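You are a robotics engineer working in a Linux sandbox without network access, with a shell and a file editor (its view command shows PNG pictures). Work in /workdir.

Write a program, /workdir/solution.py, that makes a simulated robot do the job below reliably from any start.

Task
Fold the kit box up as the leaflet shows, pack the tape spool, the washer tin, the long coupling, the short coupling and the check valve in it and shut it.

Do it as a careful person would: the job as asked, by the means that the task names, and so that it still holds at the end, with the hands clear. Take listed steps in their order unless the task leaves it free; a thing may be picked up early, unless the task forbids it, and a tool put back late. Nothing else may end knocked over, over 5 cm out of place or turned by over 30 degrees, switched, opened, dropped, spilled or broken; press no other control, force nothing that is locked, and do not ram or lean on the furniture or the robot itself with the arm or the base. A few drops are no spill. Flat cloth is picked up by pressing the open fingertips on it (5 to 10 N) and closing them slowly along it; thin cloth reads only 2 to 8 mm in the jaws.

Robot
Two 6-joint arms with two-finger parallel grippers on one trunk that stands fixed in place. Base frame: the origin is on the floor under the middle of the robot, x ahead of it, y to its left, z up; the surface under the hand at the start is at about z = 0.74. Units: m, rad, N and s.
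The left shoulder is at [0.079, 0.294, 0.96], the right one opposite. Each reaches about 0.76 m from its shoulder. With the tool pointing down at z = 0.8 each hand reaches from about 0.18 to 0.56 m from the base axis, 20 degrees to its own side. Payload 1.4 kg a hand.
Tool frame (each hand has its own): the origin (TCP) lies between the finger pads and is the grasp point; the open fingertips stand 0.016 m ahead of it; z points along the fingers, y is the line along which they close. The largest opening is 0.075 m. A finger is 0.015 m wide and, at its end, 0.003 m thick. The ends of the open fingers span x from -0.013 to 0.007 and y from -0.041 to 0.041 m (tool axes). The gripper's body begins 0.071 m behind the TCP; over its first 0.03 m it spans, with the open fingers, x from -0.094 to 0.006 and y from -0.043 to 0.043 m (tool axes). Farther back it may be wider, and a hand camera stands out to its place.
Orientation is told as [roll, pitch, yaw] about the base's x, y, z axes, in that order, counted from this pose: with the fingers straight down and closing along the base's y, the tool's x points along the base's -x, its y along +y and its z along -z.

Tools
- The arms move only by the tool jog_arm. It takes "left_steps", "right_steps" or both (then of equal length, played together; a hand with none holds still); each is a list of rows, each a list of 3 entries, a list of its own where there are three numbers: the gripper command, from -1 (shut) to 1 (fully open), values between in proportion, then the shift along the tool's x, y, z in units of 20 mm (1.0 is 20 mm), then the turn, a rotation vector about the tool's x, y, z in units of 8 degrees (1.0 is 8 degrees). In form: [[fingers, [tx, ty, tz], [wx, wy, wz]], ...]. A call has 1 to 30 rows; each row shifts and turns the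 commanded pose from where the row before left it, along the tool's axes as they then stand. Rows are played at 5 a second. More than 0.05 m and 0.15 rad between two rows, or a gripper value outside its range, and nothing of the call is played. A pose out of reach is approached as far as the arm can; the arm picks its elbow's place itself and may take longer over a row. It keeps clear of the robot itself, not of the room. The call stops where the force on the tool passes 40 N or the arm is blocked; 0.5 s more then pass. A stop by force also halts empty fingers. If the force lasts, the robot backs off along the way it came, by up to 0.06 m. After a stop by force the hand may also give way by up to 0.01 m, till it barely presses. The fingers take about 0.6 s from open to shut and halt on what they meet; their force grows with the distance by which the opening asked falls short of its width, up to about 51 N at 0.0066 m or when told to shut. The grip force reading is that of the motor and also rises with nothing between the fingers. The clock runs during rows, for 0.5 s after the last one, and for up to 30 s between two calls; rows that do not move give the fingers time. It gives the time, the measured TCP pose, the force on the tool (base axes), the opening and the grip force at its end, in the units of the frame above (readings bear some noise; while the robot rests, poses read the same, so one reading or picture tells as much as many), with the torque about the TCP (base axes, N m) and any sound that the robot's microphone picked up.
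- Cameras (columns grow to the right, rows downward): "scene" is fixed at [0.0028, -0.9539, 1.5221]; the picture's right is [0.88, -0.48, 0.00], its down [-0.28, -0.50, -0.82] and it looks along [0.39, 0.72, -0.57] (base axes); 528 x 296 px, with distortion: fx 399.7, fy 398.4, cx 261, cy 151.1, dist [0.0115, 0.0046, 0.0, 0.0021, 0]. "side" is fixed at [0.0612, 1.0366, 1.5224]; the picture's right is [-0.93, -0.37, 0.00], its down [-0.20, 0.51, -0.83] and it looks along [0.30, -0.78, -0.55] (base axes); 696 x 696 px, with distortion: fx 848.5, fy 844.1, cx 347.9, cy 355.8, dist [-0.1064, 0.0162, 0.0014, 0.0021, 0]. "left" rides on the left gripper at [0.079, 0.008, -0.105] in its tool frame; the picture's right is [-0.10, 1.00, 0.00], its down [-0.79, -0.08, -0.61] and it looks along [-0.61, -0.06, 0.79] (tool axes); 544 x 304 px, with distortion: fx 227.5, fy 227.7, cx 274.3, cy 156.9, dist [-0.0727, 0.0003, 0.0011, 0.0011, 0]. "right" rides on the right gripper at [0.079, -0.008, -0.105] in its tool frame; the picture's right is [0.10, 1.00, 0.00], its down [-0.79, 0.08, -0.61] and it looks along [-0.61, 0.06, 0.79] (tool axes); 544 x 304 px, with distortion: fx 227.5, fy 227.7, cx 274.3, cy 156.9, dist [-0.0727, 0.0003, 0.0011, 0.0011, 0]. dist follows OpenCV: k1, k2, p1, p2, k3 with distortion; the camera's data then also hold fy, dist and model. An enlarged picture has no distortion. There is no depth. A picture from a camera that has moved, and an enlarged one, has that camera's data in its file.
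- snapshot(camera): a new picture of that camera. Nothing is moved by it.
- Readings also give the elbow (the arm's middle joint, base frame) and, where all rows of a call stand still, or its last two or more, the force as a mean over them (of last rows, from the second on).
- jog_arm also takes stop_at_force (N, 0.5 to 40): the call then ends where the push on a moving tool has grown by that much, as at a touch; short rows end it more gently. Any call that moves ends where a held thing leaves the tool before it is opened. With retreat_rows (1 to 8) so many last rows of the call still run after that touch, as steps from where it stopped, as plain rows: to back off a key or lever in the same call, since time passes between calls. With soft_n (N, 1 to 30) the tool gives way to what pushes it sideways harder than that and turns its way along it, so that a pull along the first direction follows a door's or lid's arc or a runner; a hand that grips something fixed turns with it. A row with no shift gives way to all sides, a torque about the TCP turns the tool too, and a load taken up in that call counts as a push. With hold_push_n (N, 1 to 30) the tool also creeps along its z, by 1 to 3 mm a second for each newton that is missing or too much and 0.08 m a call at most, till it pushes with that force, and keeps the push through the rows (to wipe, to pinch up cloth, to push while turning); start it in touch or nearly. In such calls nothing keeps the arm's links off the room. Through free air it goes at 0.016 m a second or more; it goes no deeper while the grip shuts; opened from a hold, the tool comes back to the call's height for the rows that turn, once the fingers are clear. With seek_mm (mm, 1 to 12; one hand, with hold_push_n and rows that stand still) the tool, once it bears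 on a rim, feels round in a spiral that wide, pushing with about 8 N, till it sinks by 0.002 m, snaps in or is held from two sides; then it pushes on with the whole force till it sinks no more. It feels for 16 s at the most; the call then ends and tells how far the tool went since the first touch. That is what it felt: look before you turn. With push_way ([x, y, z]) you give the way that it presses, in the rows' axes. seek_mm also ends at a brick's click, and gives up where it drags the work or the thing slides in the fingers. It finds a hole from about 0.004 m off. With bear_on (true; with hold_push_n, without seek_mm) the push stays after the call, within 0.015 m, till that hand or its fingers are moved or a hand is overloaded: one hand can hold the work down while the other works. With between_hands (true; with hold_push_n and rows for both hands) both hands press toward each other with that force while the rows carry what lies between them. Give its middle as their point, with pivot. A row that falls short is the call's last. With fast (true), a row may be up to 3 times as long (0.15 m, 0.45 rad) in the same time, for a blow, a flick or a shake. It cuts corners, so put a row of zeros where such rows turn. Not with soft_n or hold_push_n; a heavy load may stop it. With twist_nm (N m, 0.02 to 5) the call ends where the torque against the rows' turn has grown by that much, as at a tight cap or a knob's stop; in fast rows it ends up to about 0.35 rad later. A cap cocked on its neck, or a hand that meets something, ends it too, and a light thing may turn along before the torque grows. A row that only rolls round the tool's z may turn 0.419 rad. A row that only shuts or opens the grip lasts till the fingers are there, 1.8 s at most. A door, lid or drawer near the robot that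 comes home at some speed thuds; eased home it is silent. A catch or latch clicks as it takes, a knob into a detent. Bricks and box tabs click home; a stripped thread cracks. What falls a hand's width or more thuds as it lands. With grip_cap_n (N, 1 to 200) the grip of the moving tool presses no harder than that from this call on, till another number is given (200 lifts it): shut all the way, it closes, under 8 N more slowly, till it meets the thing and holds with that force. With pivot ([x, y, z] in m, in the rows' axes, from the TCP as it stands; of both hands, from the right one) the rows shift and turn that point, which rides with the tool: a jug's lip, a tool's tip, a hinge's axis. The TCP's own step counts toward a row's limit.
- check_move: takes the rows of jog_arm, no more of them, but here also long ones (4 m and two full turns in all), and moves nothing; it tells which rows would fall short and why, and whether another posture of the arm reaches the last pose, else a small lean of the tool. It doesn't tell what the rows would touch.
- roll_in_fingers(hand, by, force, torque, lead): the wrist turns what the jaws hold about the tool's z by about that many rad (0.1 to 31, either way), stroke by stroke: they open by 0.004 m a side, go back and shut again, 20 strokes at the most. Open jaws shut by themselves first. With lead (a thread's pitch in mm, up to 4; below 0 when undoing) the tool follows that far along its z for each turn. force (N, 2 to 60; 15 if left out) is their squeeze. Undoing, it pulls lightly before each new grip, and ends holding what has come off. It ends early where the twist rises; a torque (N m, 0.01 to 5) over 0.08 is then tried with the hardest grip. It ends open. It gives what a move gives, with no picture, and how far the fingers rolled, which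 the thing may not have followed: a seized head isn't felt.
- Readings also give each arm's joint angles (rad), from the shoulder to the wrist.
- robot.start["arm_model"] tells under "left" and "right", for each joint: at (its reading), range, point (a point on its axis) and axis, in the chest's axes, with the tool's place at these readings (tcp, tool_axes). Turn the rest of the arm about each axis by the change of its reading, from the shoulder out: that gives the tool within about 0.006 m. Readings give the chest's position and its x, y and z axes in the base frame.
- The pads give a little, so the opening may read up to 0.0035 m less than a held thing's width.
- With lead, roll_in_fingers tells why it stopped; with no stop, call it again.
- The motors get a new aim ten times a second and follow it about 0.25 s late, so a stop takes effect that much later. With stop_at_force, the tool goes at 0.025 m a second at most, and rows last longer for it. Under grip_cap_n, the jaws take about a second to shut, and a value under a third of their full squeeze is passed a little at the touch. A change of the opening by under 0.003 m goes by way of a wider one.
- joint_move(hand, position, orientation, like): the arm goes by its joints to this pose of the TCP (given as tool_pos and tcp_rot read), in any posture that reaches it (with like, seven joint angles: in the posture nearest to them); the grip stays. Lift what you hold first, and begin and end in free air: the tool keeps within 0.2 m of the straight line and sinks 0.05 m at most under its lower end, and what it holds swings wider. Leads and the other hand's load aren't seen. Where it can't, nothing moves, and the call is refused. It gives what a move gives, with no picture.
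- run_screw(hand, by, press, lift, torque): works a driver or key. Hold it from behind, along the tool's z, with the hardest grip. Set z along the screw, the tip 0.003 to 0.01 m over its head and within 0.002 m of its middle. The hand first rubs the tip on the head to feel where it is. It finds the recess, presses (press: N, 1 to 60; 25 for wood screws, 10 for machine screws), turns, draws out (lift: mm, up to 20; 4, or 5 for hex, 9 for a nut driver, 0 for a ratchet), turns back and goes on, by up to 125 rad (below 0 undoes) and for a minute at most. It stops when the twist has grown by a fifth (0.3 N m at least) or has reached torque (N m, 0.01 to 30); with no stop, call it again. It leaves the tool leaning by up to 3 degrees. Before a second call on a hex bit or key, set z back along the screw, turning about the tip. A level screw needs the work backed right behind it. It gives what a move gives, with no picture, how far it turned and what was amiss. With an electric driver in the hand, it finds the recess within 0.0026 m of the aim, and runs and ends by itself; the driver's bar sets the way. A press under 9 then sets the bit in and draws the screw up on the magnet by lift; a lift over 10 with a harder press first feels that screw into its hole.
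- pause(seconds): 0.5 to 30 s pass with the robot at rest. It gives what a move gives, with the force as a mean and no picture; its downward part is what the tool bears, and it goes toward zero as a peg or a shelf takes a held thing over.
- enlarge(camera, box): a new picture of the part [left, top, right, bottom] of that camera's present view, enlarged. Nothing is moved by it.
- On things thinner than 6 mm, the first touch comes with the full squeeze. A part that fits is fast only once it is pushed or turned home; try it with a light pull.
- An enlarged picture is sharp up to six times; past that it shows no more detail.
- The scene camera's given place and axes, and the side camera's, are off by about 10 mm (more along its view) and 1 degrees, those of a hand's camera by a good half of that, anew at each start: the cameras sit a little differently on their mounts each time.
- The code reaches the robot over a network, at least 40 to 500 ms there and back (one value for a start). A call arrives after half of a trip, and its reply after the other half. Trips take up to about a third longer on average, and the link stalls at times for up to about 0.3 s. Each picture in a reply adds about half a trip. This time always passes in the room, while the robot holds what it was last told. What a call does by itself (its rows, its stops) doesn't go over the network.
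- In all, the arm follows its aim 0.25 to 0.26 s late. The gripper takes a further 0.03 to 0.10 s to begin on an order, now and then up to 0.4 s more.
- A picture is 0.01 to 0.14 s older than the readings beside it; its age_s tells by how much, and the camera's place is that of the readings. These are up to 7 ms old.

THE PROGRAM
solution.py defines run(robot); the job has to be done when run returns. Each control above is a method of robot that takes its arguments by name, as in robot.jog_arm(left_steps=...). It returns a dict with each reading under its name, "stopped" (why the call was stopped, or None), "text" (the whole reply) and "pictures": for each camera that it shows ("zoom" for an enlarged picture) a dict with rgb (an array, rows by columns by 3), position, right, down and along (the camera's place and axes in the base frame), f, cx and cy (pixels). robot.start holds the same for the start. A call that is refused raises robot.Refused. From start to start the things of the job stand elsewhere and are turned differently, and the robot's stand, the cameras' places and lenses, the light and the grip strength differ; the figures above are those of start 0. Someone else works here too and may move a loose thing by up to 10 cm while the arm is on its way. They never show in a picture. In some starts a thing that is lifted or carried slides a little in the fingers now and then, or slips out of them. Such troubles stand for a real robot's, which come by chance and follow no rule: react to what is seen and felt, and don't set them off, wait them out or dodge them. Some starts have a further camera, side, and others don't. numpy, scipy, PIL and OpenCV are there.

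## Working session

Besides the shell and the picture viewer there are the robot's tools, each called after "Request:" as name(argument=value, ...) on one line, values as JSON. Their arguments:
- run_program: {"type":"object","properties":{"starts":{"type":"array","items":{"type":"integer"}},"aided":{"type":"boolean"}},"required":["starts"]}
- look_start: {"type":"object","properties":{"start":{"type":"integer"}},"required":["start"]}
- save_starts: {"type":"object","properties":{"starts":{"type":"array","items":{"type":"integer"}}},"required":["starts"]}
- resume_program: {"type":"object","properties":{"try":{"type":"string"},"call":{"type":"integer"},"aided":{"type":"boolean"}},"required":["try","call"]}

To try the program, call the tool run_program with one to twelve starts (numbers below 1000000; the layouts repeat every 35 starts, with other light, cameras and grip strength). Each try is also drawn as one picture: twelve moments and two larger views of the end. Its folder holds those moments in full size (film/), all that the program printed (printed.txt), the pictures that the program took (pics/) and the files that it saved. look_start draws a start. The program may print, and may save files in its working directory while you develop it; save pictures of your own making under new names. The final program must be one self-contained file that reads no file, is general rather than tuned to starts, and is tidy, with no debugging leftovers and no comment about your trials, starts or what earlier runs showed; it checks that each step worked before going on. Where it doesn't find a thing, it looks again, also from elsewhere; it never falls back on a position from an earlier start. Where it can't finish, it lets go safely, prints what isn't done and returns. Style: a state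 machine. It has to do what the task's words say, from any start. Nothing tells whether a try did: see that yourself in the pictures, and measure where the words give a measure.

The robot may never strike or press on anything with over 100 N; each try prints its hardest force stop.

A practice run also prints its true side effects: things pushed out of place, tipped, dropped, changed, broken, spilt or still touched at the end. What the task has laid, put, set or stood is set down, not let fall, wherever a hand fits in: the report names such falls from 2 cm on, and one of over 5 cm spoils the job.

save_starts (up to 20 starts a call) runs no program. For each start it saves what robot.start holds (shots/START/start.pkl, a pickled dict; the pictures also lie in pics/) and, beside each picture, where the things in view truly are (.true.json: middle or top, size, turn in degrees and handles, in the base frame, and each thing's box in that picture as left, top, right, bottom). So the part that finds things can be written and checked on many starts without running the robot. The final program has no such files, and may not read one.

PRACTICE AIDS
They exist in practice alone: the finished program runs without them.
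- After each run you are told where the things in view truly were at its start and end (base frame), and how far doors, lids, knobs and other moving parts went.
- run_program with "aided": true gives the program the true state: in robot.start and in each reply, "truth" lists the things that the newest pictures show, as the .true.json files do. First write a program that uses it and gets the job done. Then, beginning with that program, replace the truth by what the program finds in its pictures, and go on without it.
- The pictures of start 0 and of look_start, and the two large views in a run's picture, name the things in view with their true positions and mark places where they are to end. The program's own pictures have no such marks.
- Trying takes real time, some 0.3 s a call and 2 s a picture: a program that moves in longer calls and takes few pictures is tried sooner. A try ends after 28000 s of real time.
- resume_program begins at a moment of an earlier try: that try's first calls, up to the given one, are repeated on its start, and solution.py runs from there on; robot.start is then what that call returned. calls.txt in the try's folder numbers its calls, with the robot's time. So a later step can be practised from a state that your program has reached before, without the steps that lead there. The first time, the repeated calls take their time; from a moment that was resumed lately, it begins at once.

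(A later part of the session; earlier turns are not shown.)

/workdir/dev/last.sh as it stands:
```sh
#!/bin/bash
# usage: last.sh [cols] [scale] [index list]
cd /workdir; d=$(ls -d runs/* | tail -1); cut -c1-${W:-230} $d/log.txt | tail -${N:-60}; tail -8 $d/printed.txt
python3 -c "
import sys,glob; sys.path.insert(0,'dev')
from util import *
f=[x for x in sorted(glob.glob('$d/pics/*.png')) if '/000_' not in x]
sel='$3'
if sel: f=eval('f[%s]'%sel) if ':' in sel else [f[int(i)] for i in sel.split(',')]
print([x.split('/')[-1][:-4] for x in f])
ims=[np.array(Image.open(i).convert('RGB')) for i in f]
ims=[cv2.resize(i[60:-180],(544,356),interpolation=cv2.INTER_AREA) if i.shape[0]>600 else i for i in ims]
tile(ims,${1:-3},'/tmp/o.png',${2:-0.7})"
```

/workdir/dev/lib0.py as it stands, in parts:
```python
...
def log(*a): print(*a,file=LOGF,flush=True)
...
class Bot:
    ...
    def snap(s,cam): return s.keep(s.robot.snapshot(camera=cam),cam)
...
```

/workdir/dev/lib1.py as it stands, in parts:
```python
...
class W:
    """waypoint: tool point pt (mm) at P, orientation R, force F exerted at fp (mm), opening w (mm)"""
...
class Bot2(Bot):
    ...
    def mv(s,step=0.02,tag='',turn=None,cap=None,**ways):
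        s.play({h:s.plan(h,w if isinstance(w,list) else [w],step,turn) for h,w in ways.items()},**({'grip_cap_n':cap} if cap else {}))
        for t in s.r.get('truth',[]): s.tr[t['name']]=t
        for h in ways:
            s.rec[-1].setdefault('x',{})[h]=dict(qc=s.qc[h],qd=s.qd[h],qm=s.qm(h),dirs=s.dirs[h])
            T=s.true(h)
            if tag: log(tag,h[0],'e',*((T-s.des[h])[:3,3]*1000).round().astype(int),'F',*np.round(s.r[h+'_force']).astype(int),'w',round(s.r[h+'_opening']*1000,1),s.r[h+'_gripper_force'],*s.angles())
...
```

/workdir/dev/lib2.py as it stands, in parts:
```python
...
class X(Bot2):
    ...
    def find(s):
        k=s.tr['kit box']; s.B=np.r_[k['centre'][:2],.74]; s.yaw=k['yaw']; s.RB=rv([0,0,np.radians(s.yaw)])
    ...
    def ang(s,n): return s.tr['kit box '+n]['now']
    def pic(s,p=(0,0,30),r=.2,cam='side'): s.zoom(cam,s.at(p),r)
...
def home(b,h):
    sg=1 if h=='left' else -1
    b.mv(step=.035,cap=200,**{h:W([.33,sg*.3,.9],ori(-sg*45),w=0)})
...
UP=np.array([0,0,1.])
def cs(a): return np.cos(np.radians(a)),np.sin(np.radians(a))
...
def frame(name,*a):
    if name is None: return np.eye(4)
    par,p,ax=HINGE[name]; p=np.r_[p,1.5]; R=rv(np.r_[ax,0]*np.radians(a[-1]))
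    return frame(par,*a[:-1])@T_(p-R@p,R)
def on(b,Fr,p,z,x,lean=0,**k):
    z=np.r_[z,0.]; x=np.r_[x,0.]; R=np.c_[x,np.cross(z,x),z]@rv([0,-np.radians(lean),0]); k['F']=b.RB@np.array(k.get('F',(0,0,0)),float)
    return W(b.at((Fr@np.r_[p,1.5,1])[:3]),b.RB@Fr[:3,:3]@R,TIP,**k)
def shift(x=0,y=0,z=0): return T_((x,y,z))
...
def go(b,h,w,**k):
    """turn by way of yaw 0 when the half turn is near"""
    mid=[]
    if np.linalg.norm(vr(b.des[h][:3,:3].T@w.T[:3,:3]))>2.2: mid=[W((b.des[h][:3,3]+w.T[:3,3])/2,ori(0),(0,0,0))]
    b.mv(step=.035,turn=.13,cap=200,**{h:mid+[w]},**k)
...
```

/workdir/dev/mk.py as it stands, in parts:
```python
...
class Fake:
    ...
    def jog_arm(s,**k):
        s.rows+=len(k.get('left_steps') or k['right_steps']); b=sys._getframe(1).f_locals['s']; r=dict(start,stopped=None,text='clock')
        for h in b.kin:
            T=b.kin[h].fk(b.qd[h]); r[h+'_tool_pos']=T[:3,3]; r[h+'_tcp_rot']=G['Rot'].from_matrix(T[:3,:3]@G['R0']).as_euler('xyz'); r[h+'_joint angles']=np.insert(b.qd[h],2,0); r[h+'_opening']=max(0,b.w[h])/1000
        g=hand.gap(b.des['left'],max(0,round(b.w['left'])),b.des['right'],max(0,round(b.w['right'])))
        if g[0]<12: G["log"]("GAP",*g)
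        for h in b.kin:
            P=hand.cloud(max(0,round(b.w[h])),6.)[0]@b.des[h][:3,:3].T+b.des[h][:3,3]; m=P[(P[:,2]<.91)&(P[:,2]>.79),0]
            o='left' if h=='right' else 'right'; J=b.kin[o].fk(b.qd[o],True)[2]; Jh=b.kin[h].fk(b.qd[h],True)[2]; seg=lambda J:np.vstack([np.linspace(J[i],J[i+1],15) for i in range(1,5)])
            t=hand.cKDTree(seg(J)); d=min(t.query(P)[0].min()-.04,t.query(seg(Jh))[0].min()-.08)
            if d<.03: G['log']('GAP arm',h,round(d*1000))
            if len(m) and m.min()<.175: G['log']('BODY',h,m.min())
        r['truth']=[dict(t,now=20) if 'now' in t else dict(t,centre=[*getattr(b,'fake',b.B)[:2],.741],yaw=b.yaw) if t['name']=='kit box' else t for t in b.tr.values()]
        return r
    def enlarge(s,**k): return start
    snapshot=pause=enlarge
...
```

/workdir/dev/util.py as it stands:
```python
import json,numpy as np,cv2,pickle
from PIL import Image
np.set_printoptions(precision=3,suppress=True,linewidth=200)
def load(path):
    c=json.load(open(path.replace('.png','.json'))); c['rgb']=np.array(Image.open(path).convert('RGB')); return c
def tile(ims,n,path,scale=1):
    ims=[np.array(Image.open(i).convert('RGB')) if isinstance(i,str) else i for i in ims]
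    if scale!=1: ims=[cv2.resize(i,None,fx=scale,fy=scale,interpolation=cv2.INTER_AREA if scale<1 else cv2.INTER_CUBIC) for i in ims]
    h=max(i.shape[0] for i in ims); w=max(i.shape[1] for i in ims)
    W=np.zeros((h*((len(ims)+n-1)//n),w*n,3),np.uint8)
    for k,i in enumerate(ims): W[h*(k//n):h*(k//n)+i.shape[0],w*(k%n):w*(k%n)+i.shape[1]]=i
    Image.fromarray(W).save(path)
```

View /tmp/o.png

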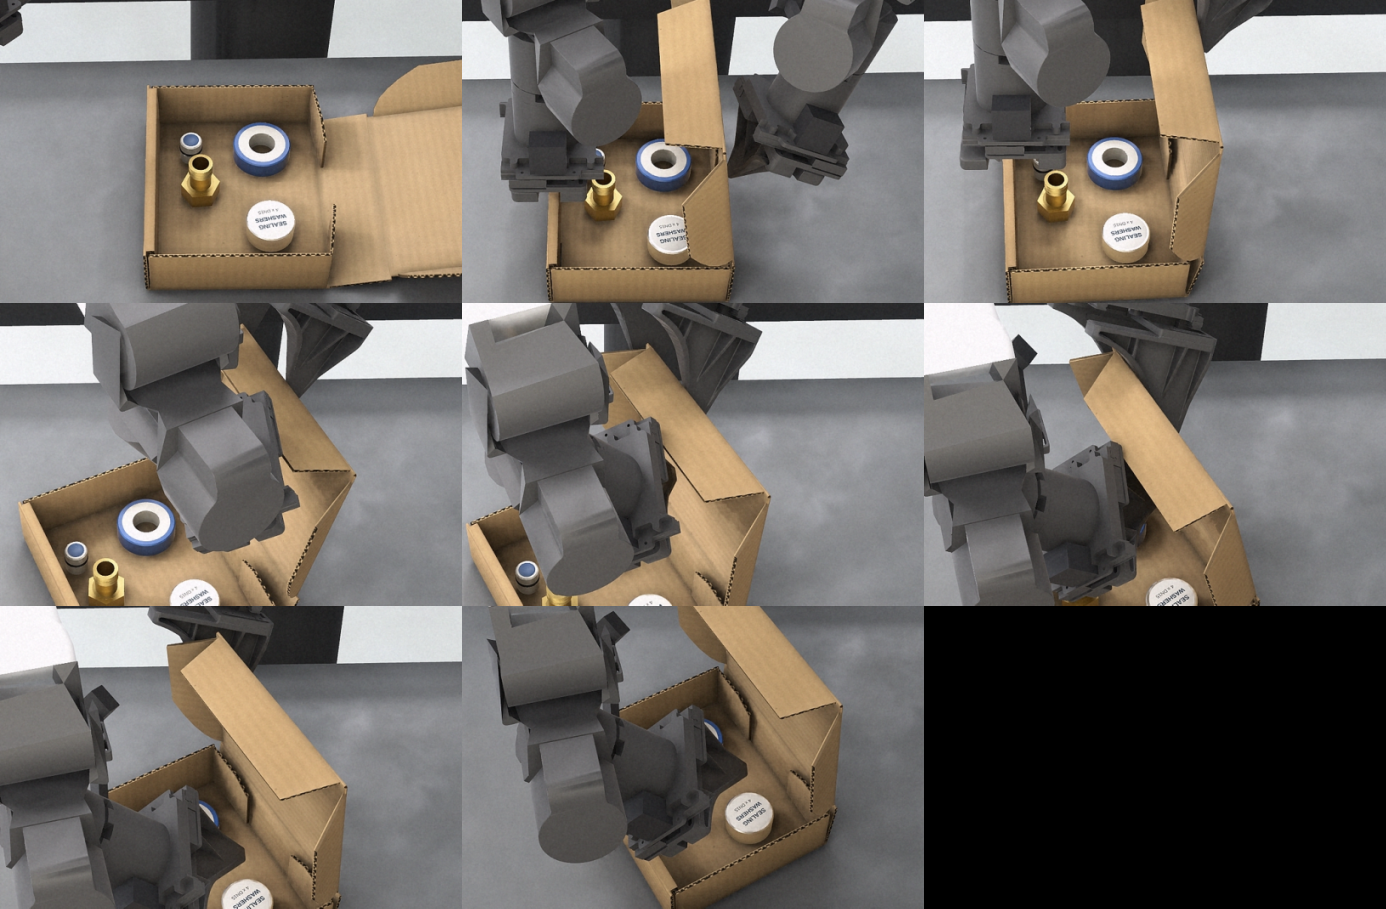

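```bash
cd /workdir
cat > dev/e17.py <<'E'
def lidframe(a,l): return frame('lid',a,l)@shift(y=127.5,z=1.5)
def s_raise(b):
    b.find(); a0=b.ang('back wall')
    P=lambda l,w,z=0,**k:on(b,frame(('wing',-1),a0,l,w),(-106-z,222),(1,0),(0,1),48,**k)
    go(b,'left',P(0,65,70,w=45)); b.mv(left=[P(0,60,25),P(0,55)]); b.mv(cap=200,tag='clamp',left=[P(0,55,w=0)]*4+[P(0,88)])
    b.mv(tag='l88',left=[P(l,88,F=(0,0,-2)) for l in range(8,90,10)]); b.pic((0,80,50))
    b.mv(tag='back',left=[P(l,88) for l in(75,60,45)]+[P(45,70)]+[P(45,70,w=45)]*3+[P(45,70,60)]); b.pic((0,80,50))
def s_wall(b):
    b.find(); a0,l0=b.ang('back wall'),b.ang('lid')
    G=lambda y,z,t=0,f=(0,0),**k:b.W((0,y,z),(0,10,t),F=(0,*f),**k)
    def Q(a,l,d,h=0,t=50,f=0):
        Fr=lidframe(a,l); return b.W((Fr@[0,d,h-4,1])[:3],(0,15,t),F=Fr[:3,2]*f,w=0)
    go(b,'left',b.W((-60,260,200),(-40,15,20))); go(b,'left',Q(a0,l0,140,-45)); go(b,'right',G(-73,100,w=30)); b.mv(right=[G(-73,30)]); b.mv(tag='hold',right=[G(-73,30,w=0)]*4+[G(-73,30,f=(0,-10))])
    b.mv(step=.015,tag='a50',left=[Q(a0,l0,80,-15),Q(a0+8,l0+8,70,0,45,1),Q(35,55,50,0,40,2),Q(50,52,20,0,35,3)])
    b.mv(step=.012,tag='a90',left=[Q(65,48,5,0,35,4),b.W((85,0+0,0),(0,15,35)) if 0 else G(84,47,35,(-5,0)),G(79,47,35,(-6,0))]); b.pic((0,50,50))
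    b.mv(tag='off',left=[G(95,47,35,(-3,0)),G(130,47,35),G(200,90,35)])
    b.mv(tag='leave',right=[G(-73,30)]+[G(-73,30,w=30)]*3+[G(-73,100)]); b.pic((0,50,50))
def s_paddle(b):
    home(b,'left'); b.snap('side'); [b.tr.update({t['name']:t}) for t in b.last['truth']]; b.find(); a0,l0=b.ang('back wall'),b.ang('lid'); log(a0,l0)
    if a0==20: a0,l0=50,45
    def S(a,l,f=0,w=90,o=0,up=0):
        Fr=lidframe(a,l); c,s=cs(w); t=np.clip((a+l-100)/55,0,1); x=87+43*c+o
        return b.W((Fr@[x,106,42*s,1])[:3]+UP*up,(0,-3+(x-87)*.15+up*.2,48-10*t),(6,0,16),F=(-f,0,0),w=0),b.W((Fr@[-x,98,42*s-13,1])[:3]+UP*up,(90,28+25*t,15),(-1.5,-3,16),F=(f,0,0),w=0)
    def both(L,**k): b.mv(left=[x[0] for x in L],right=[x[1] for x in L],**k)
    L,R=S(a0,l0,0,48,25,30); go(b,'left',b.W((140,200,170),(0,10,45))); go(b,'left',L); go(b,'right',b.W((-142,-40,150),(90,10,16),w=0)); both([S(a0,l0,0,48,22)])
    both([S(a0,l0,f,w,o) for f,w,o in((0,48,10),(0,48,0),(1.3,60,0),(2.6,70,0),(4,80,0),(5.5,90,0),(6.5,90,0),(6.5,90,0))],tag='pinch'); b.pic((0,50,50))
    both([S(a0+(78-a0)*u,l0+(50-l0)*u,7) for u in np.arange(1,9)/8],tag='p38'); b.pic((0,50,50))
    both([S(*x,7) for x in((81,52),(84,54),(86,57),(87,61))],tag='p58'); b.pic()
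    both([S(*x,6) for x in((88,65),(88,69),(88,72))],tag='p70'); b.pic()
    both([S(88,70,3),S(88,70,0,90,5),S(88,70,0,90,25,5),S(88,70,0,90,25,90)],tag='free'); b.pic()
def s_close(b):
    b.find(); G=lambda y,z,t=0,f=(0,0),**k:b.W((0,y,z),(0,10,t),F=(0,*f),**k)
    def Q(y,z,t=0,F=(0,0)): return b.W((0,y,z),(0,15,t),F=(0,*F),w=0)
    def B(p,f=3,fy=1,r=100):
        c,s=cs(p); return Q(76.5-r*s+4*c,52.5+r*c+2*s,25,F=(-fy,-f))
    b.mv(right=[G(-130,140,-35),G(-110,40,-35),G(-83,35,-35)]); b.mv(left=[Q(20,170,25)])
    b.mv(step=.01,tag='b75',left=[B(50,0,0),B(65,2),B(76,5)]); b.pic()
    if b.ang('lid')<76: b.mv(step=.01,tag='flap',right=[G(-95,40,-35),G(-95,64,-35),G(-72,64,-35,(2,0)),G(-72,64,-35,(2,0))]); b.mv(tag='back',right=[G(-105,64,-35),G(-105,35,-35),G(-83,35,-35)])
    b.mv(step=.01,tag='b90',left=[B(90,6)]); b.mv(step=.01,tag='press',left=[B(90,9,4)]); b.pic()
    b.mv(step=.01,tag='off',left=[B(90),Q(-20,80,25),Q(100,200)]); home(b,'right'); b.mv(tag='end',left=Q(150,200)); b.pic((0,50,50))
def s_end3(b): pass
E
python3 dev/mk.py e17.py 50 raise
```

```text
runs/050_start13 call 266Traceback (most recent call last):
  File "/workdir/dev/mk.py", line 31, in <module>
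    f=Fake(); G['run'](f); L=open('log.txt').read().split('\n')
              ~~~~~~~~^^^
  File "<string>", line 206, in run
  File "<string>", line 257, in s_raise
TypeError: s_raise.<locals>.<lambda>() got multiple values for argument 'w'
```

```bash
cd /workdir; sed -i "s/P=lambda l,w,z=0,\*\*k:on(b,frame(('wing',-1),a0,l,w)/P=lambda l,v,z=0,**k:on(b,frame(('wing',-1),a0,l,v)/" dev/e17.py; python3 dev/mk.py e17.py 50 raise
```

```text
runs/050_start13 call 266
dry rows 12 == raise | BODY left 0.17164234696110675 | UNREACHABLE left [0.2634 0.1735 0.8076] 0.0022052096247737957 [ 0.4235 -0.2321  3.0543 -0.3675  1.1347 -1.3099]
```

```bash
cd /workdir; python3 - <<'E'
s=open('dev/e17.py').read()
s=s.replace("on(b,frame(('wing',-1),a0,l,v),(-106-z,222),(1,0),(0,1),48,**k)","on(b,shift(x=-33*cs(v)[0])@frame(('wing',-1),a0,l,88),(-104-z,222),(1,0),(0,1),48,**k)")
s=s.replace("go(b,'left',P(0,65,70,w=45)); b.mv(left=[P(0,60,25),P(0,55)]); b.mv(cap=200,tag='clamp',left=[P(0,55,w=0)]*4+[P(0,88)])","go(b,'left',P(0,50,70,w=50)); b.mv(left=[P(0,50,25),P(0,50)]); b.mv(cap=200,tag='clamp',left=[P(0,50,w=20)]*2+[P(0,60,w=14),P(0,72,w=8)]+[P(0,88,w=0)]*3)")
open('dev/e17.py','w').write(s)
E
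python3 dev/mk.py e17.py 50 raise
```

```text
runs/050_start13 call 266
dry rows 26 == raise | UNREACHABLE left [0.281  0.0586 0.8608] 0.010255708122244179 [ 1.0538  0.9428  1.2089  1.5359  1.9004 -0.473 ]
```

```bash
cd /workdir; sed -i "s/frame(('wing',-1),a0,l,88),(-104-z,222),(1,0),(0,1),48/frame(('wing',-1),a0*min(1,(88-l)\/35),l,88),(-104-z,222),(1,0),(0,1),52/" dev/e17.py; python3 dev/mk.py e17.py 50 raise
```

```text
runs/050_start13 call 266
dry rows 209 == raise | == wall | == paddle | UNREACHABLE left [ 0.4918 -0.101   0.8721] 0.005534112820216985 [0.5338 1.2756 0.4624 0.9928 0.8916 0.6594]
```

```bash
cd /workdir; sed -i "s/S(88,70,0,90,25,5),S(88,70,0,90,25,90)/S(88,66,0,90,10,5),S(88,35,0,90,14,40)/" dev/e17.py; python3 dev/mk.py e17.py 50 raise
```

```text
runs/050_start13 call 266
dry rows 209 == raise | == wall | == paddle | UNREACHABLE left [ 0.4918 -0.101   0.8721] 0.005534112820216985 [0.5338 1.2756 0.4624 0.9928 0.8916 0.6594]
```

```bash
cd /workdir; sed -i "s/^        return r$/        s.last=r; return r/; s/def enlarge(s,\*\*k): return start/def enlarge(s,**k): return getattr(s,'last',start)/" dev/mk.py; python3 dev/mk.py e17.py 50 raise
```

```text
runs/050_start13 call 266
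dry rows 357 == raise | == wall | == paddle | == close | == end3
```

Request:
resume_program(try="050_start13", call=266, aided=true)

```text
start 13: the program ran to its end; ended at 898 s after 47 calls; force stops 0; side effects: none; picture: runs/053_start13/film.png
truly, at the start (base frame, m): kit box middle [0.398, -0.116, 0.741], turned 0.0 degrees; tape spool middle [0.275, 0.282, 0.748], turned 92.0 degrees; kit box inside top [0.398, -0.114, 0.743], turned 0.0 degrees; washer tin middle [0.341, 0.249, 0.75], turned -176.0 degrees; long coupling middle [0.299, -0.309, 0.761], turned 121.0 degrees; short coupling middle [0.243, -0.447, 0.754], turned 141.0 degrees; check valve middle [0.304, -0.366, 0.752], turned -172.0 degrees; kit box left front ear middle [0.28, -0.217, 0.741], turned to 0.0 degrees (shut 90.0, open 0.0); kit box inner wall middle [0.397, -0.275, 0.741], turned to 0.0 degrees (shut 90.0, open 0.0); kit box wall top middle [0.397, -0.247, 0.741], turned to 0.0 degrees (shut 90.0, open 0.0); kit box front wall middle [0.397, -0.218, 0.741], turned to 0.0 degrees (shut 90.0, open 0.0); kit box left side middle [0.281, -0.115, 0.741], turned to -0.0 degrees (shut 90.0, open 0.0); kit box right front ear middle [0.515, -0.219, 0.741], turned to -0.0 degrees (shut 90.0, open 0.0); kit box lid flap middle [0.4, 0.176, 0.741], turned to 0.0 degrees (shut 90.0, open 0.0); kit box right side middle [0.515, -0.116, 0.742], turned to -0.0 degrees (shut 90.0, open 0.0); kit box left back ear middle [0.282, -0.013, 0.741], turned to 0.0 degrees (shut 90.0, open 0.0)
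truly, at the end (base frame, m): kit box middle [0.399, -0.037, 0.741], turned 7.0 degrees; tape spool middle [0.346, -0.017, 0.751], turned -173.0 degrees; kit box inside top [0.398, -0.036, 0.743], turned 7.0 degrees; washer tin middle [0.435, -0.002, 0.753], turned -71.0 degrees; long coupling middle [0.398, -0.066, 0.764], turned -168.0 degrees; short coupling middle [0.251, -0.464, 0.754], turned 115.0 degrees; check valve middle [0.358, -0.08, 0.755], turned -93.0 degrees; kit box lid flap middle [0.38, 0.119, 0.889], turned to 94.2 degrees (shut 90.0, open 0.0); kit box lid middle [0.381, 0.114, 0.816], turned to 61.0 degrees (shut 90.0, open 0.0); kit box left lid wing middle [0.28, 0.093, 0.823], turned to 35.1 degrees (shut 90.0, open 0.0); kit box right lid wing middle [0.483, 0.115, 0.823], turned to 40.0 degrees (shut 90.0, open 0.0); kit box left back ear middle [0.327, 0.032, 0.767], turned to 82.9 degrees (shut 90.0, open 0.0); kit box right back ear middle [0.453, 0.047, 0.767], turned to 81.6 degrees (shut 90.0, open 0.0); kit box back wall middle [0.387, 0.064, 0.745], turned to 8.4 degrees (shut 90.0, open 0.0); kit box wall top middle [0.407, -0.11, 0.793], turned to 83.4 degrees (shut 90.0, open 0.0); kit box front wall middle [0.408, -0.114, 0.767], turned to 89.5 degrees (shut 90.0, open 0.0)
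truly, parts that move: kit box left front ear turns from 90 (shut) to 0 (open) degrees: 0 at the start, 0 to 0 on the way, 0 at the end; kit box inner wall turns from 90 (shut) to 0 (open) degrees: 0 at the start, 0 to 96.1 on the way, 95.7 at the end; kit box wall top turns from 90 (shut) to 0 (open) degrees: 0 at the start, 0 to 84.5 on the way, 83.4 at the end; kit box front wall turns from 90 (shut) to 0 (open) degrees: 0 at the start, 0 to 90.4 on the way, 89.5 at the end; kit box left side turns from 90 (shut) to 0 (open) degrees: -0 at the start, -0 to 89.8 on the way, 89.5 at the end; kit box right front ear turns from 90 (shut) to 0 (open) degrees: -0 at the start, -0 to 90 on the way, 89.6 at the end; kit box lid flap turns from 90 (shut) to 0 (open) degrees: 0 at the start, 0 to 94.6 on the way, 94.2 at the end; kit box right side turns from 90 (shut) to 0 (open) degrees: -0 at the start, -0 to 89 on the way, 89 at the end
```

```bash
cd /workdir; W=170 bash dev/last.sh 4 0.7 -12:
```

```text
== raise
clamp l e 0 2 -1 F -5 -1 1 w 1.9 53.6 lfe=89.6 iw=94.7 wt=84.5 fw=89.5 ls=89.8 rfe=89.6 lf=94.5 rs=88.9 lbe=82.7 bw=7.4 llw=86.2 rbe=81.0 rlw=51.4 l=-2.4 [0.368, -0.057, 
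l88 l e 2 -4 2 F -4 4 6 w 1.9 54.0 bw=0.0 llw=81.5 l=79.2 [0.384, -0.051, 0.741, 5.0, 0]
back l e -2 3 -5 F -2 5 -1 w 45.4 0.1 bw=7.9 llw=46.4 l=36.3 [0.38, -0.032, 0.741, 3.0, 0]
== wall
hold r e -5 2 3 F 0 0 11 w 8.6 59.1 iw=96.1 l=35.4 [0.379, -0.028, 0.741, 4.0, 0]
a50 l e -3 -4 4 F -5 3 3 w 0.0 42.6 bw=21.4 l=99.7 
a90 l e 2 0 6 F -8 11 8 w 0.0 43.0 fw=90.4 bw=23.6 l=119.2 [0.383, -0.036, 0.741, 2.0, 0]
off l e -1 2 -4 F 0 -2 -4 w 0.0 42.6 llw=35.1 l=62.1 
leave r e 2 -2 5 F 2 0 -4 w 29.8 0.0 wt=83.4 fw=89.5 rlw=40.0 
== paddle
23.6 62.0
pinch l e -32 -1 -6 F 7 0 -3 w 0.0 43.5 bw=8.4 [0.379, -0.035, 0.741, 5.0, 0]
pinch r e 24 -2 16 F -3 -4 0 w 0.0 45.7  
p38 l e -41 -2 -6 F -10 3 0 w 0.0 43.0  
p38 r e 40 2 25 F 4 4 0 w 0.0 45.5  
p58 l e -45 1 -7 F -7 3 0 w 0.0 42.6  
p58 r e 43 1 29 F -2 1 4 w 0.0 45.0  
p70 l e -39 3 -9 F 2 0 3 w 0.0 43.1  
p70 r e 38 1 24 F 0 0 5 w 0.0 45.7  
free l e -4 4 -4 F 9 -3 0 w 0.0 43.3  [0.399, -0.038, 0.741, 7.0, 0]
free r e 0 2 8 F 1 0 -4 w 0.0 44.8  
== close
b75 l e -10 13 -21 F -2 2 2 w 0.0 43.0  
flap r e -3 7 4 F 5 0 -1 w 0.0 45.0  
back r e 0 2 9 F 4 0 0 w 0.0 45.4  [0.399, -0.037, 0.741, 7.0, 0]
b90 l e -16 20 -27 F 0 1 3 w 0.0 42.9  
press l e -21 15 -33 F -1 2 3 w 0.0 42.7  
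off l e -2 3 -4 F 0 0 -4 w 0.0 42.9  
end l e -3 6 -4 F 4 -4 2 w 0.0 42.7  
== end3
['333_zoom', '341_zoom', '345_zoom', '347_side', '353_zoom', '355_zoom', '357_zoom', '359_zoom', '361_zoom', '366_zoom', '371_zoom', '375_zoom']
```

View /tmp/o.png

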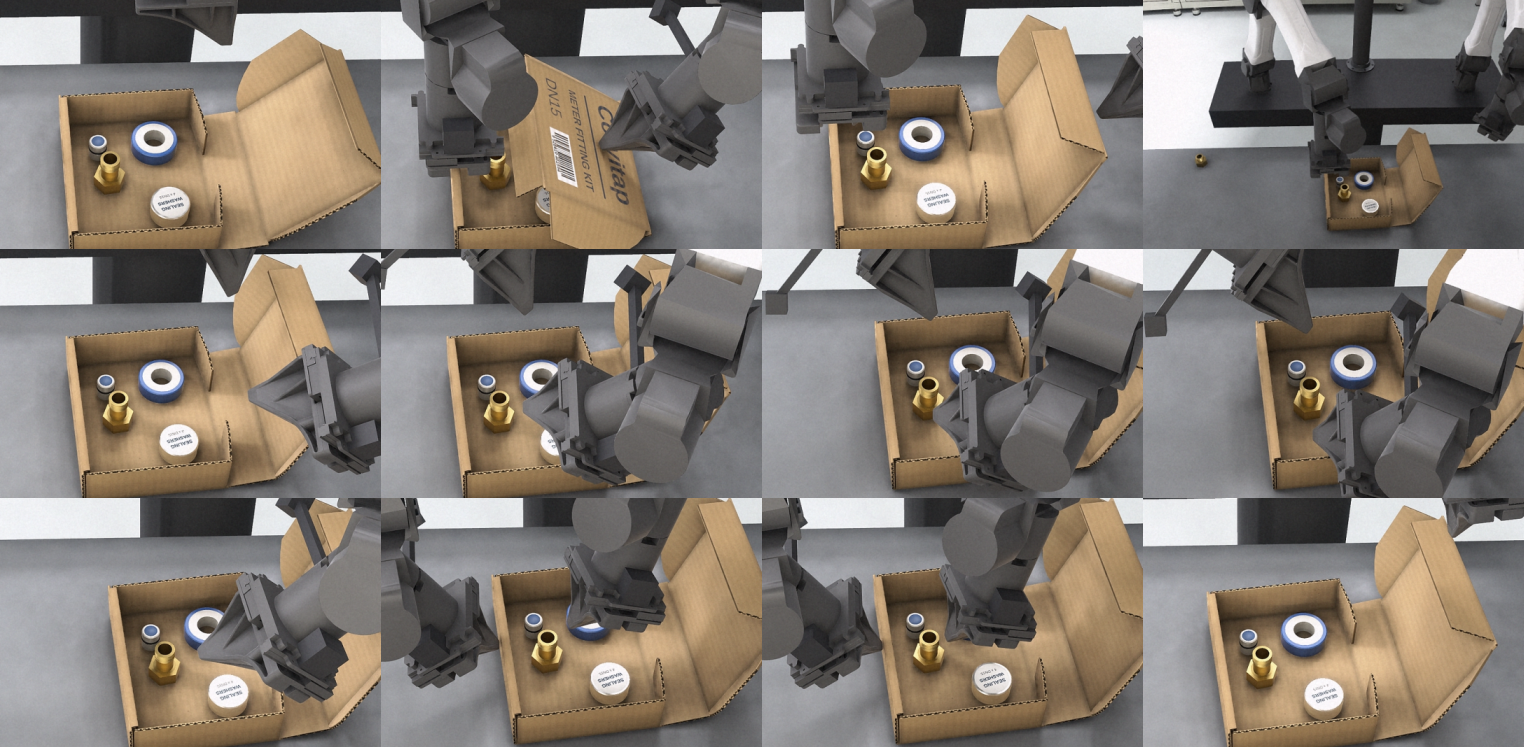

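```bash
cd /workdir
python3 - <<'E'
s=open('dev/e17.py').read()
i=s.index("    b.mv(step=.015,tag='a50'"); j=s.index("    b.mv(tag='off'")
s=s[:i]+"""    b.mv(left=[G(190,16,58),Q(a0,l0,14,-3,58)]); b.mv(step=.008,tag='a60',left=[Q(a0+5,l0+4,14,0,58,1.5),Q(25,l0+8,14,0,55,3),Q(45,l0+8,14,0,50,3),Q(65,l0+8,14,0,45,3.5)]); b.pic((0,50,50))
    b.mv(tag='off',left=[Q(45,l0+4,14,0,50,1),Q(20,l0,14,-5,50),G(140,14,55)])
    def V(a,f,t): c,s=cs(a); return G(76.5+38*c+4*s,1.5+38*s-4*c,t,(-f*s,f*c))
    b.mv(step=.008,tag='a90',left=[V(24,0,58),V(35,1.5,55),V(50,3,50),V(70,5,42),V(90,6.5,35),V(92,7,35)]); b.pic((0,50,50))
"""+s[j:]
s=s.replace("a0,l0=b.ang('back wall'),b.ang('lid'); log(a0,l0)\n    if a0==20:","l0=b.ang('lid'); c=(b.tr['kit box lid']['centre']-b.B)@b.RB*1000; a0=min(range(90),key=lambda a:np.linalg.norm((lidframe(a,l0)@[0,71.5,0,1])[:3]-c)); log(a0,l0)\n    if l0==20:")
open('dev/e17.py','w').write(s)
E
python3 dev/mk.py e17.py 53 wall
```

```text
runs/053_start13 call 273
dry rows 318 == wall | == paddle | == close | == end3
```

Request:
resume_program(try="053_start13", call=273, aided=true)

```text
start 13: the program ran to its end; ended at 891 s after 39 calls; force stops 0; side effects: kit box lid is still touched; kit box flap is still touched; picture: runs/054_start13/film.png
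truly, at the start (base frame, m): kit box middle [0.398, -0.116, 0.741], turned 0.0 degrees; tape spool middle [0.275, 0.282, 0.748], turned 92.0 degrees; kit box inside top [0.398, -0.114, 0.743], turned 0.0 degrees; washer tin middle [0.341, 0.249, 0.75], turned -176.0 degrees; long coupling middle [0.299, -0.309, 0.761], turned 121.0 degrees; short coupling middle [0.243, -0.447, 0.754], turned 141.0 degrees; check valve middle [0.304, -0.366, 0.752], turned -172.0 degrees; kit box left front ear middle [0.28, -0.217, 0.741], turned to 0.0 degrees (shut 90.0, open 0.0); kit box inner wall middle [0.397, -0.275, 0.741], turned to 0.0 degrees (shut 90.0, open 0.0); kit box wall top middle [0.397, -0.247, 0.741], turned to 0.0 degrees (shut 90.0, open 0.0); kit box front wall middle [0.397, -0.218, 0.741], turned to 0.0 degrees (shut 90.0, open 0.0); kit box left side middle [0.281, -0.115, 0.741], turned to -0.0 degrees (shut 90.0, open 0.0); kit box right front ear middle [0.515, -0.219, 0.741], turned to -0.0 degrees (shut 90.0, open 0.0); kit box lid flap middle [0.4, 0.176, 0.741], turned to 0.0 degrees (shut 90.0, open 0.0); kit box right side middle [0.515, -0.116, 0.742], turned to -0.0 degrees (shut 90.0, open 0.0); kit box left back ear middle [0.282, -0.013, 0.741], turned to 0.0 degrees (shut 90.0, open 0.0)
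truly, at the end (base frame, m): kit box middle [0.401, -0.086, 0.741], turned -42.0 degrees; tape spool middle [0.38, -0.033, 0.751], turned 141.0 degrees; kit box inside top [0.402, -0.085, 0.743], turned -42.0 degrees; washer tin middle [0.456, -0.089, 0.753], turned -118.0 degrees; long coupling middle [0.383, -0.106, 0.764], turned 148.0 degrees; short coupling middle [0.251, -0.464, 0.754], turned 115.0 degrees; check valve middle [0.346, -0.086, 0.755], turned -139.0 degrees; kit box wall top middle [0.352, -0.141, 0.793], turned to 83.8 degrees (shut 90.0, open 0.0); kit box inner wall middle [0.355, -0.138, 0.768], turned to 95.3 degrees (shut 90.0, open 0.0); kit box front wall middle [0.35, -0.143, 0.767], turned to 89.5 degrees (shut 90.0, open 0.0); kit box lid flap middle [0.401, -0.086, 0.828], turned to 99.7 degrees (shut 90.0, open 0.0); kit box right front ear middle [0.399, -0.182, 0.768], turned to 89.6 degrees (shut 90.0, open 0.0); kit box left side middle [0.332, -0.025, 0.767], turned to 89.0 degrees (shut 90.0, open 0.0); kit box lid middle [0.445, -0.036, 0.804], turned to 120.6 degrees (shut 90.0, open 0.0); kit box right side middle [0.47, -0.147, 0.767], turned to 89.0 degrees (shut 90.0, open 0.0); kit box left back ear middle [0.404, 0.014, 0.767], turned to 83.1 degrees (shut 90.0, open 0.0)
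truly, parts that move: kit box left front ear turns from 90 (shut) to 0 (open) degrees: 0 at the start, 0 to 0 on the way, 0 at the end; kit box inner wall turns from 90 (shut) to 0 (open) degrees: 0 at the start, 0 to 95.9 on the way, 95.3 at the end; kit box wall top turns from 90 (shut) to 0 (open) degrees: 0 at the start, 0 to 85 on the way, 83.8 at the end; kit box front wall turns from 90 (shut) to 0 (open) degrees: 0 at the start, 0 to 89.6 on the way, 89.5 at the end; kit box left side turns from 90 (shut) to 0 (open) degrees: -0 at the start, -0 to 89.8 on the way, 89 at the end; kit box right front ear turns from 90 (shut) to 0 (open) degrees: -0 at the start, -0 to 89.6 on the way, 89.6 at the end; kit box lid flap turns from 90 (shut) to 0 (open) degrees: 0 at the start, 0 to 109.5 on the way, 99.7 at the end; kit box right side turns from 90 (shut) to 0 (open) degrees: -0 at the start, -0 to 89 on the way, 89 at the end
```

```bash
cd /workdir; W=170 bash dev/last.sh 4 0.7 -12:
```

```text
== wall
hold r e -4 2 3 F 2 2 13 w 8.6 58.8 lfe=89.6 iw=95.9 wt=84.5 fw=89.6 ls=89.8 rfe=89.6 lf=94.5 rs=88.9 lbe=82.7 bw=7.9 llw=46.4 rbe=81.0 rlw=51.4 l=35.5 [0.379, -0.028, 0.
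a60 l e -3 4 -5 F 0 3 -3 w 0.0 43.5 ls=89.0 lbe=87.5 bw=62.6 rbe=87.4 l=55.6 [0.379, -0.029, 0.742, 3.0, 0]
off l e 1 3 -3 F -3 0 4 w 0.0 43.1 lbe=83.2 bw=26.0 rbe=82.2 l=37.8 
a90 l e -3 1 -6 F -4 9 1 w 0.0 43.2 lbe=90.0 bw=90.5 rbe=90.0 l=30.9 [0.38, -0.03, 0.742, 3.0, 0]
off l e 1 2 -2 F 0 -1 -4 w 0.0 42.7 lf=89.8 l=37.2 
leave r e 0 4 6 F 1 0 -3 w 29.8 0.1 wt=83.8 bw=41.8 [0.38, -0.03, 0.741, 3.0, 0]
== paddle
42 37.2
pinch l e -10 2 -5 F 10 0 -2 w 0.0 42.9 lbe=85.8 bw=45.9 llw=114.0 rbe=85.8 l=38.7 [0.349, -0.037, 0.742, -9.0, 0]
pinch r e 9 -3 7 F -8 -6 -2 w 0.0 45.3  
p38 l e -34 -1 3 F -7 5 3 w 0.0 43.3 lf=87.8 lbe=87.0 bw=57.5 llw=62.4 rbe=87.0 l=60.1 [0.377, -0.08, 0.741, -35.0, 0]
p38 r e 33 -1 20 F 3 4 -1 w 0.0 45.1  
p58 l e -32 -3 16 F -6 6 6 w 0.0 43.1 lf=89.4 bw=51.8 l=81.1 [0.385, -0.096, 0.741, -38.0, 0]
p58 r e 29 -4 14 F -2 -1 3 w 0.0 45.2  
p70 l e -32 -4 23 F -2 5 10 w 0.0 43.5 lf=79.4 bw=41.3 llw=50.6 rbe=85.2 rlw=50.5 l=102.6 [0.386, -0.098, 0.741, -39.0, 0]
p70 r e 22 -8 7 F -3 -1 3 w 0.0 45.3  
free l e -5 3 -2 F 7 -4 0 w 0.0 42.7 lf=81.0 lbe=85.9 bw=46.8 rbe=85.9 l=57.5 [0.39, -0.101, 0.741, -41.0, 0]
free r e 3 4 6 F 1 0 -3 w 0.0 45.1  
== close
b75 l e -9 4 -13 F 0 -1 6 w 0.0 43.3 lf=109.5 lbe=83.2 l=107.7 [0.391, -0.1, 0.741, -41.0, 0]
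b90 l e -10 6 -11 F 0 -1 7 w 0.0 42.8 lf=101.5 l=119.6 [0.401, -0.086, 0.741, -42.0, 0]
press l e -14 3 -13 F 0 1 8 w 0.0 43.8 lf=100.2 l=120.5 
UNREACHABLE left [ 0.447  -0.0269  0.9479] 0.06663095965395109 [ 0.6926  1.0514  0.3586  1.4674  1.5401 -0.0156]
['342_zoom', '346_zoom', '349_zoom', '351_side', '357_zoom', '359_zoom', '361_zoom', '363_zoom', '366_zoom', '371_zoom', '374_zoom', '375_zoom']
```

View /tmp/o.png

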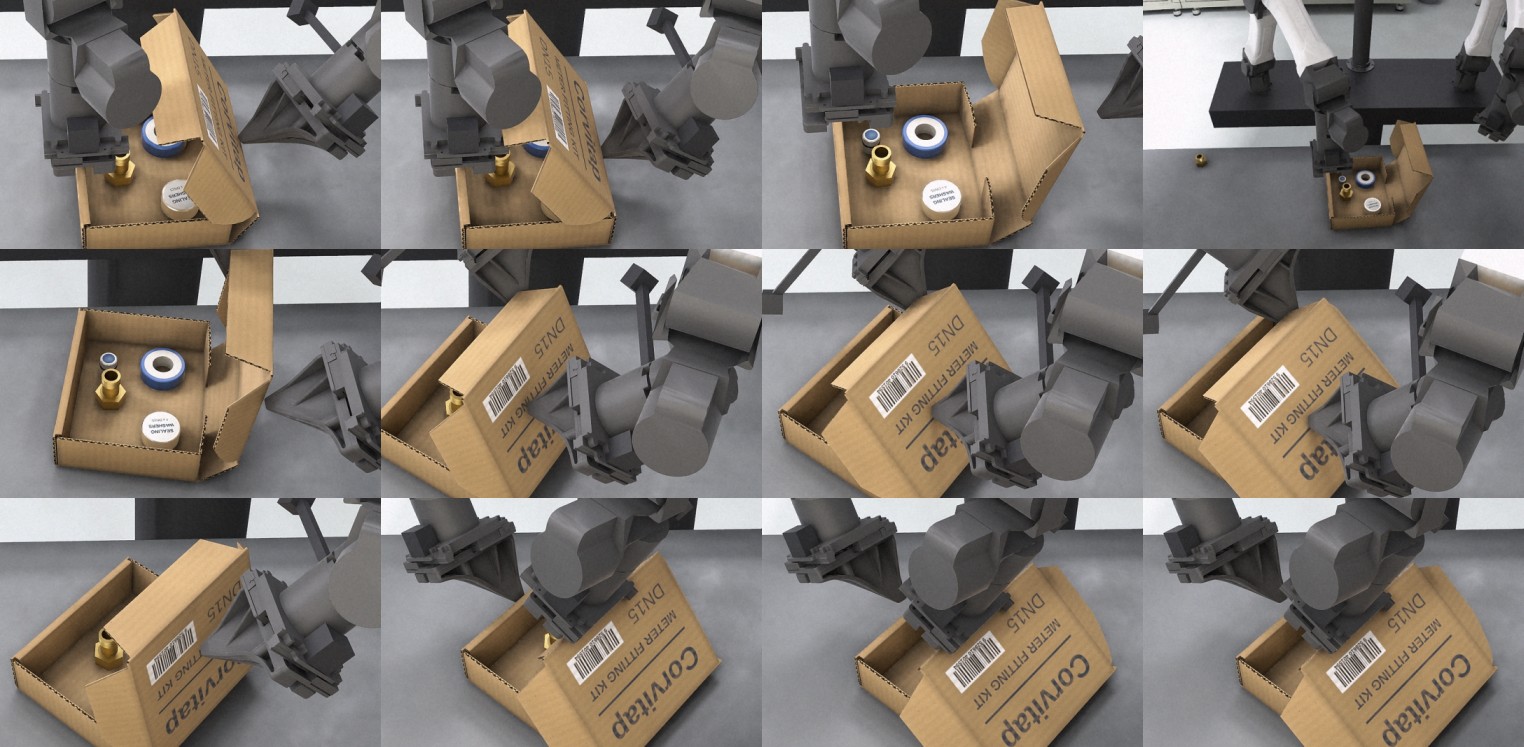

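```bash
cd /workdir
python3 - <<'E'
s=open('dev/e17.py').read()
s=s.replace("def S(a,l,f=0,w=90,o=0,up=0):","def S(a,l,f=0,w=90,o=0,up=0,v=0):")
s=s.replace("[x,106,42*s,1])[:3]+UP*up,(0,-3+(x-87)*.15+up*.2,48-10*t)","[x+v,80+22*t,42*s+15,1])[:3]+UP*up,(0,-3+o*.2+up*.2+v,58-20*t)")
s=s.replace("[-x,98,42*s-13,1])[:3]+UP*up,(90,28+25*t,15)","[-x-v*.7,80,42*s-24+15*t,1])[:3]+UP*up,(90,18+35*t,15-v)").replace("t=np.clip((a+l-100)/55,0,1)","t=np.clip((a+l-80)/70,0,1)")
s=s.replace("both([S(*x,6) for x in((88,65),(88,69),(88,72))],tag='p70')","both([S(88,l,6,v=v) for l,v in((58,8),(59,18),(63,18),(68,18),(74,18))],tag='p70')").replace("((81,52),(84,54),(86,57),(87,61))","((81,52),(84,54),(87,57))")
s=s.replace("both([S(88,70,3),S(88,70,0,90,5),S(88,66,0,90,10,5),S(88,35,0,90,14,40)]","both([S(88,72,3,v=18),S(88,72,0,90,5,v=18),S(88,66,0,90,8,15,18),S(88,35,0,90,8,40,18)]")
open('dev/e17.py','w').write(s)
E
python3 dev/mk.py e17.py 54 paddle
```

```text
runs/054_start13 call 287
dry rows 215 == paddle | == close | == end3
```

Request:
resume_program(try="054_start13", call=287, aided=true)

```text
start 13: the program ran to its end; ended at 901 s after 27 calls; force stops 0; side effects: none; picture: runs/055_start13/film.png
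truly, at the start (base frame, m): kit box middle [0.398, -0.116, 0.741], turned 0.0 degrees; tape spool middle [0.275, 0.282, 0.748], turned 92.0 degrees; kit box inside top [0.398, -0.114, 0.743], turned 0.0 degrees; washer tin middle [0.341, 0.249, 0.75], turned -176.0 degrees; long coupling middle [0.299, -0.309, 0.761], turned 121.0 degrees; short coupling middle [0.243, -0.447, 0.754], turned 141.0 degrees; check valve middle [0.304, -0.366, 0.752], turned -172.0 degrees; kit box left front ear middle [0.28, -0.217, 0.741], turned to 0.0 degrees (shut 90.0, open 0.0); kit box inner wall middle [0.397, -0.275, 0.741], turned to 0.0 degrees (shut 90.0, open 0.0); kit box wall top middle [0.397, -0.247, 0.741], turned to 0.0 degrees (shut 90.0, open 0.0); kit box front wall middle [0.397, -0.218, 0.741], turned to 0.0 degrees (shut 90.0, open 0.0); kit box left side middle [0.281, -0.115, 0.741], turned to -0.0 degrees (shut 90.0, open 0.0); kit box right front ear middle [0.515, -0.219, 0.741], turned to -0.0 degrees (shut 90.0, open 0.0); kit box lid flap middle [0.4, 0.176, 0.741], turned to 0.0 degrees (shut 90.0, open 0.0); kit box right side middle [0.515, -0.116, 0.742], turned to -0.0 degrees (shut 90.0, open 0.0); kit box left back ear middle [0.282, -0.013, 0.741], turned to 0.0 degrees (shut 90.0, open 0.0)
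truly, at the end (base frame, m): kit box middle [0.344, -0.08, 0.741], turned 0.0 degrees; tape spool middle [0.294, -0.054, 0.751], turned -178.0 degrees; kit box inside top [0.344, -0.078, 0.743], turned 0.0 degrees; washer tin middle [0.387, -0.048, 0.753], turned -77.0 degrees; long coupling middle [0.341, -0.108, 0.764], turned -173.0 degrees; short coupling middle [0.251, -0.464, 0.754], turned 115.0 degrees; check valve middle [0.3, -0.116, 0.755], turned -98.0 degrees; kit box lid flap middle [0.343, 0.07, 0.893], turned to 95.3 degrees (shut 90.0, open 0.0); kit box lid middle [0.343, 0.069, 0.82], turned to 60.3 degrees (shut 90.0, open 0.0); kit box right lid wing middle [0.442, 0.056, 0.828], turned to 51.7 degrees (shut 90.0, open 0.0); kit box left lid wing middle [0.246, 0.054, 0.828], turned to 57.4 degrees (shut 90.0, open 0.0); kit box wall top middle [0.344, -0.153, 0.793], turned to 83.8 degrees (shut 90.0, open 0.0); kit box right back ear middle [0.407, -0.002, 0.768], turned to 81.6 degrees (shut 90.0, open 0.0); kit box front wall middle [0.344, -0.156, 0.767], turned to 89.5 degrees (shut 90.0, open 0.0); kit box back wall middle [0.343, 0.022, 0.747], turned to 11.9 degrees (shut 90.0, open 0.0); kit box inner wall middle [0.344, -0.149, 0.768], turned to 95.3 degrees (shut 90.0, open 0.0)
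truly, parts that move: kit box left front ear turns from 90 (shut) to 0 (open) degrees: 0 at the start, 0 to 0 on the way, 0 at the end; kit box inner wall turns from 90 (shut) to 0 (open) degrees: 0 at the start, 0 to 95.9 on the way, 95.3 at the end; kit box wall top turns from 90 (shut) to 0 (open) degrees: 0 at the start, 0 to 85 on the way, 83.8 at the end; kit box front wall turns from 90 (shut) to 0 (open) degrees: 0 at the start, 0 to 89.6 on the way, 89.5 at the end; kit box left side turns from 90 (shut) to 0 (open) degrees: -0 at the start, -0 to 89.8 on the way, 88.9 at the end; kit box right front ear turns from 90 (shut) to 0 (open) degrees: -0 at the start, -0 to 89.7 on the way, 89.6 at the end; kit box lid flap turns from 90 (shut) to 0 (open) degrees: 0 at the start, 0 to 105.8 on the way, 95.3 at the end; kit box right side turns from 90 (shut) to 0 (open) degrees: -0 at the start, -0 to 89.1 on the way, 88.9 at the end
```

```bash
cd /workdir; W=190 bash dev/last.sh 4 0.7 -8:
```

```text
== paddle
42 37.2
pinch l e -7 4 -7 F 12 2 -2 w 0.0 42.7 lfe=89.6 iw=95.3 wt=83.8 fw=89.5 ls=89.0 rfe=89.6 lf=89.8 rs=89.0 lbe=85.2 bw=41.3 llw=98.5 rbe=85.2 rlw=91.3 l=35.7 [0.375, -0.032, 0.742, 2.0, 0]
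pinch r e 6 -1 9 F -9 -6 0 w 0.0 45.5  
p38 l e -13 3 3 F -3 5 2 w 0.0 43.2 bw=40.2 llw=57.6 rlw=86.1 l=60.6 [0.361, -0.075, 0.744, -5.0, 1]
p38 r e 19 -3 13 F -1 4 -1 w 0.0 45.4  
p58 l e -12 3 8 F -2 6 4 w 0.0 42.5 lf=99.0 rlw=84.6 l=74.8 [0.361, -0.076, 0.747, -5.0, 4]
p58 r e 20 -1 14 F -3 0 3 w 0.0 45.4  
p70 l e -10 -2 12 F 6 0 6 w 0.0 43.0 lf=105.8 lbe=83.2 rbe=81.7 rlw=70.7 l=100.8 [0.365, -0.085, 0.742, -5.0, 0]
p70 r e 8 0 4 F -4 -2 4 w 0.0 45.3  
free l e -2 5 -6 F 6 -3 -1 w 0.0 43.0 lf=95.1 lbe=85.2 bw=42.1 rbe=85.2 rlw=51.8 l=55.4 [0.362, -0.083, 0.741, -6.0, 0]
free r e 3 4 6 F 1 0 -4 w 0.0 45.0  
== close
b75 l e -1 8 -11 F 2 0 5 w 0.0 43.7 lf=104.6 rbe=81.7 l=114.9 [0.344, -0.082, 0.741, 0.0, 0]
b90 l e -13 16 -29 F 0 -1 1 w 0.0 43.3 lbe=83.1 bw=11.9 [0.344, -0.08, 0.741, 0.0, 0]
press l e -18 15 -34 F -1 1 2 w 0.0 42.8  
off l e -3 3 -3 F -2 0 -4 w 0.0 43.0 lf=95.3 l=60.3 
end l e -3 6 -5 F 5 -7 2 w 0.0 42.9  
== end3
['359_zoom', '361_zoom', '363_zoom', '365_zoom', '367_zoom', '371_zoom', '374_zoom', '379_zoom']
```

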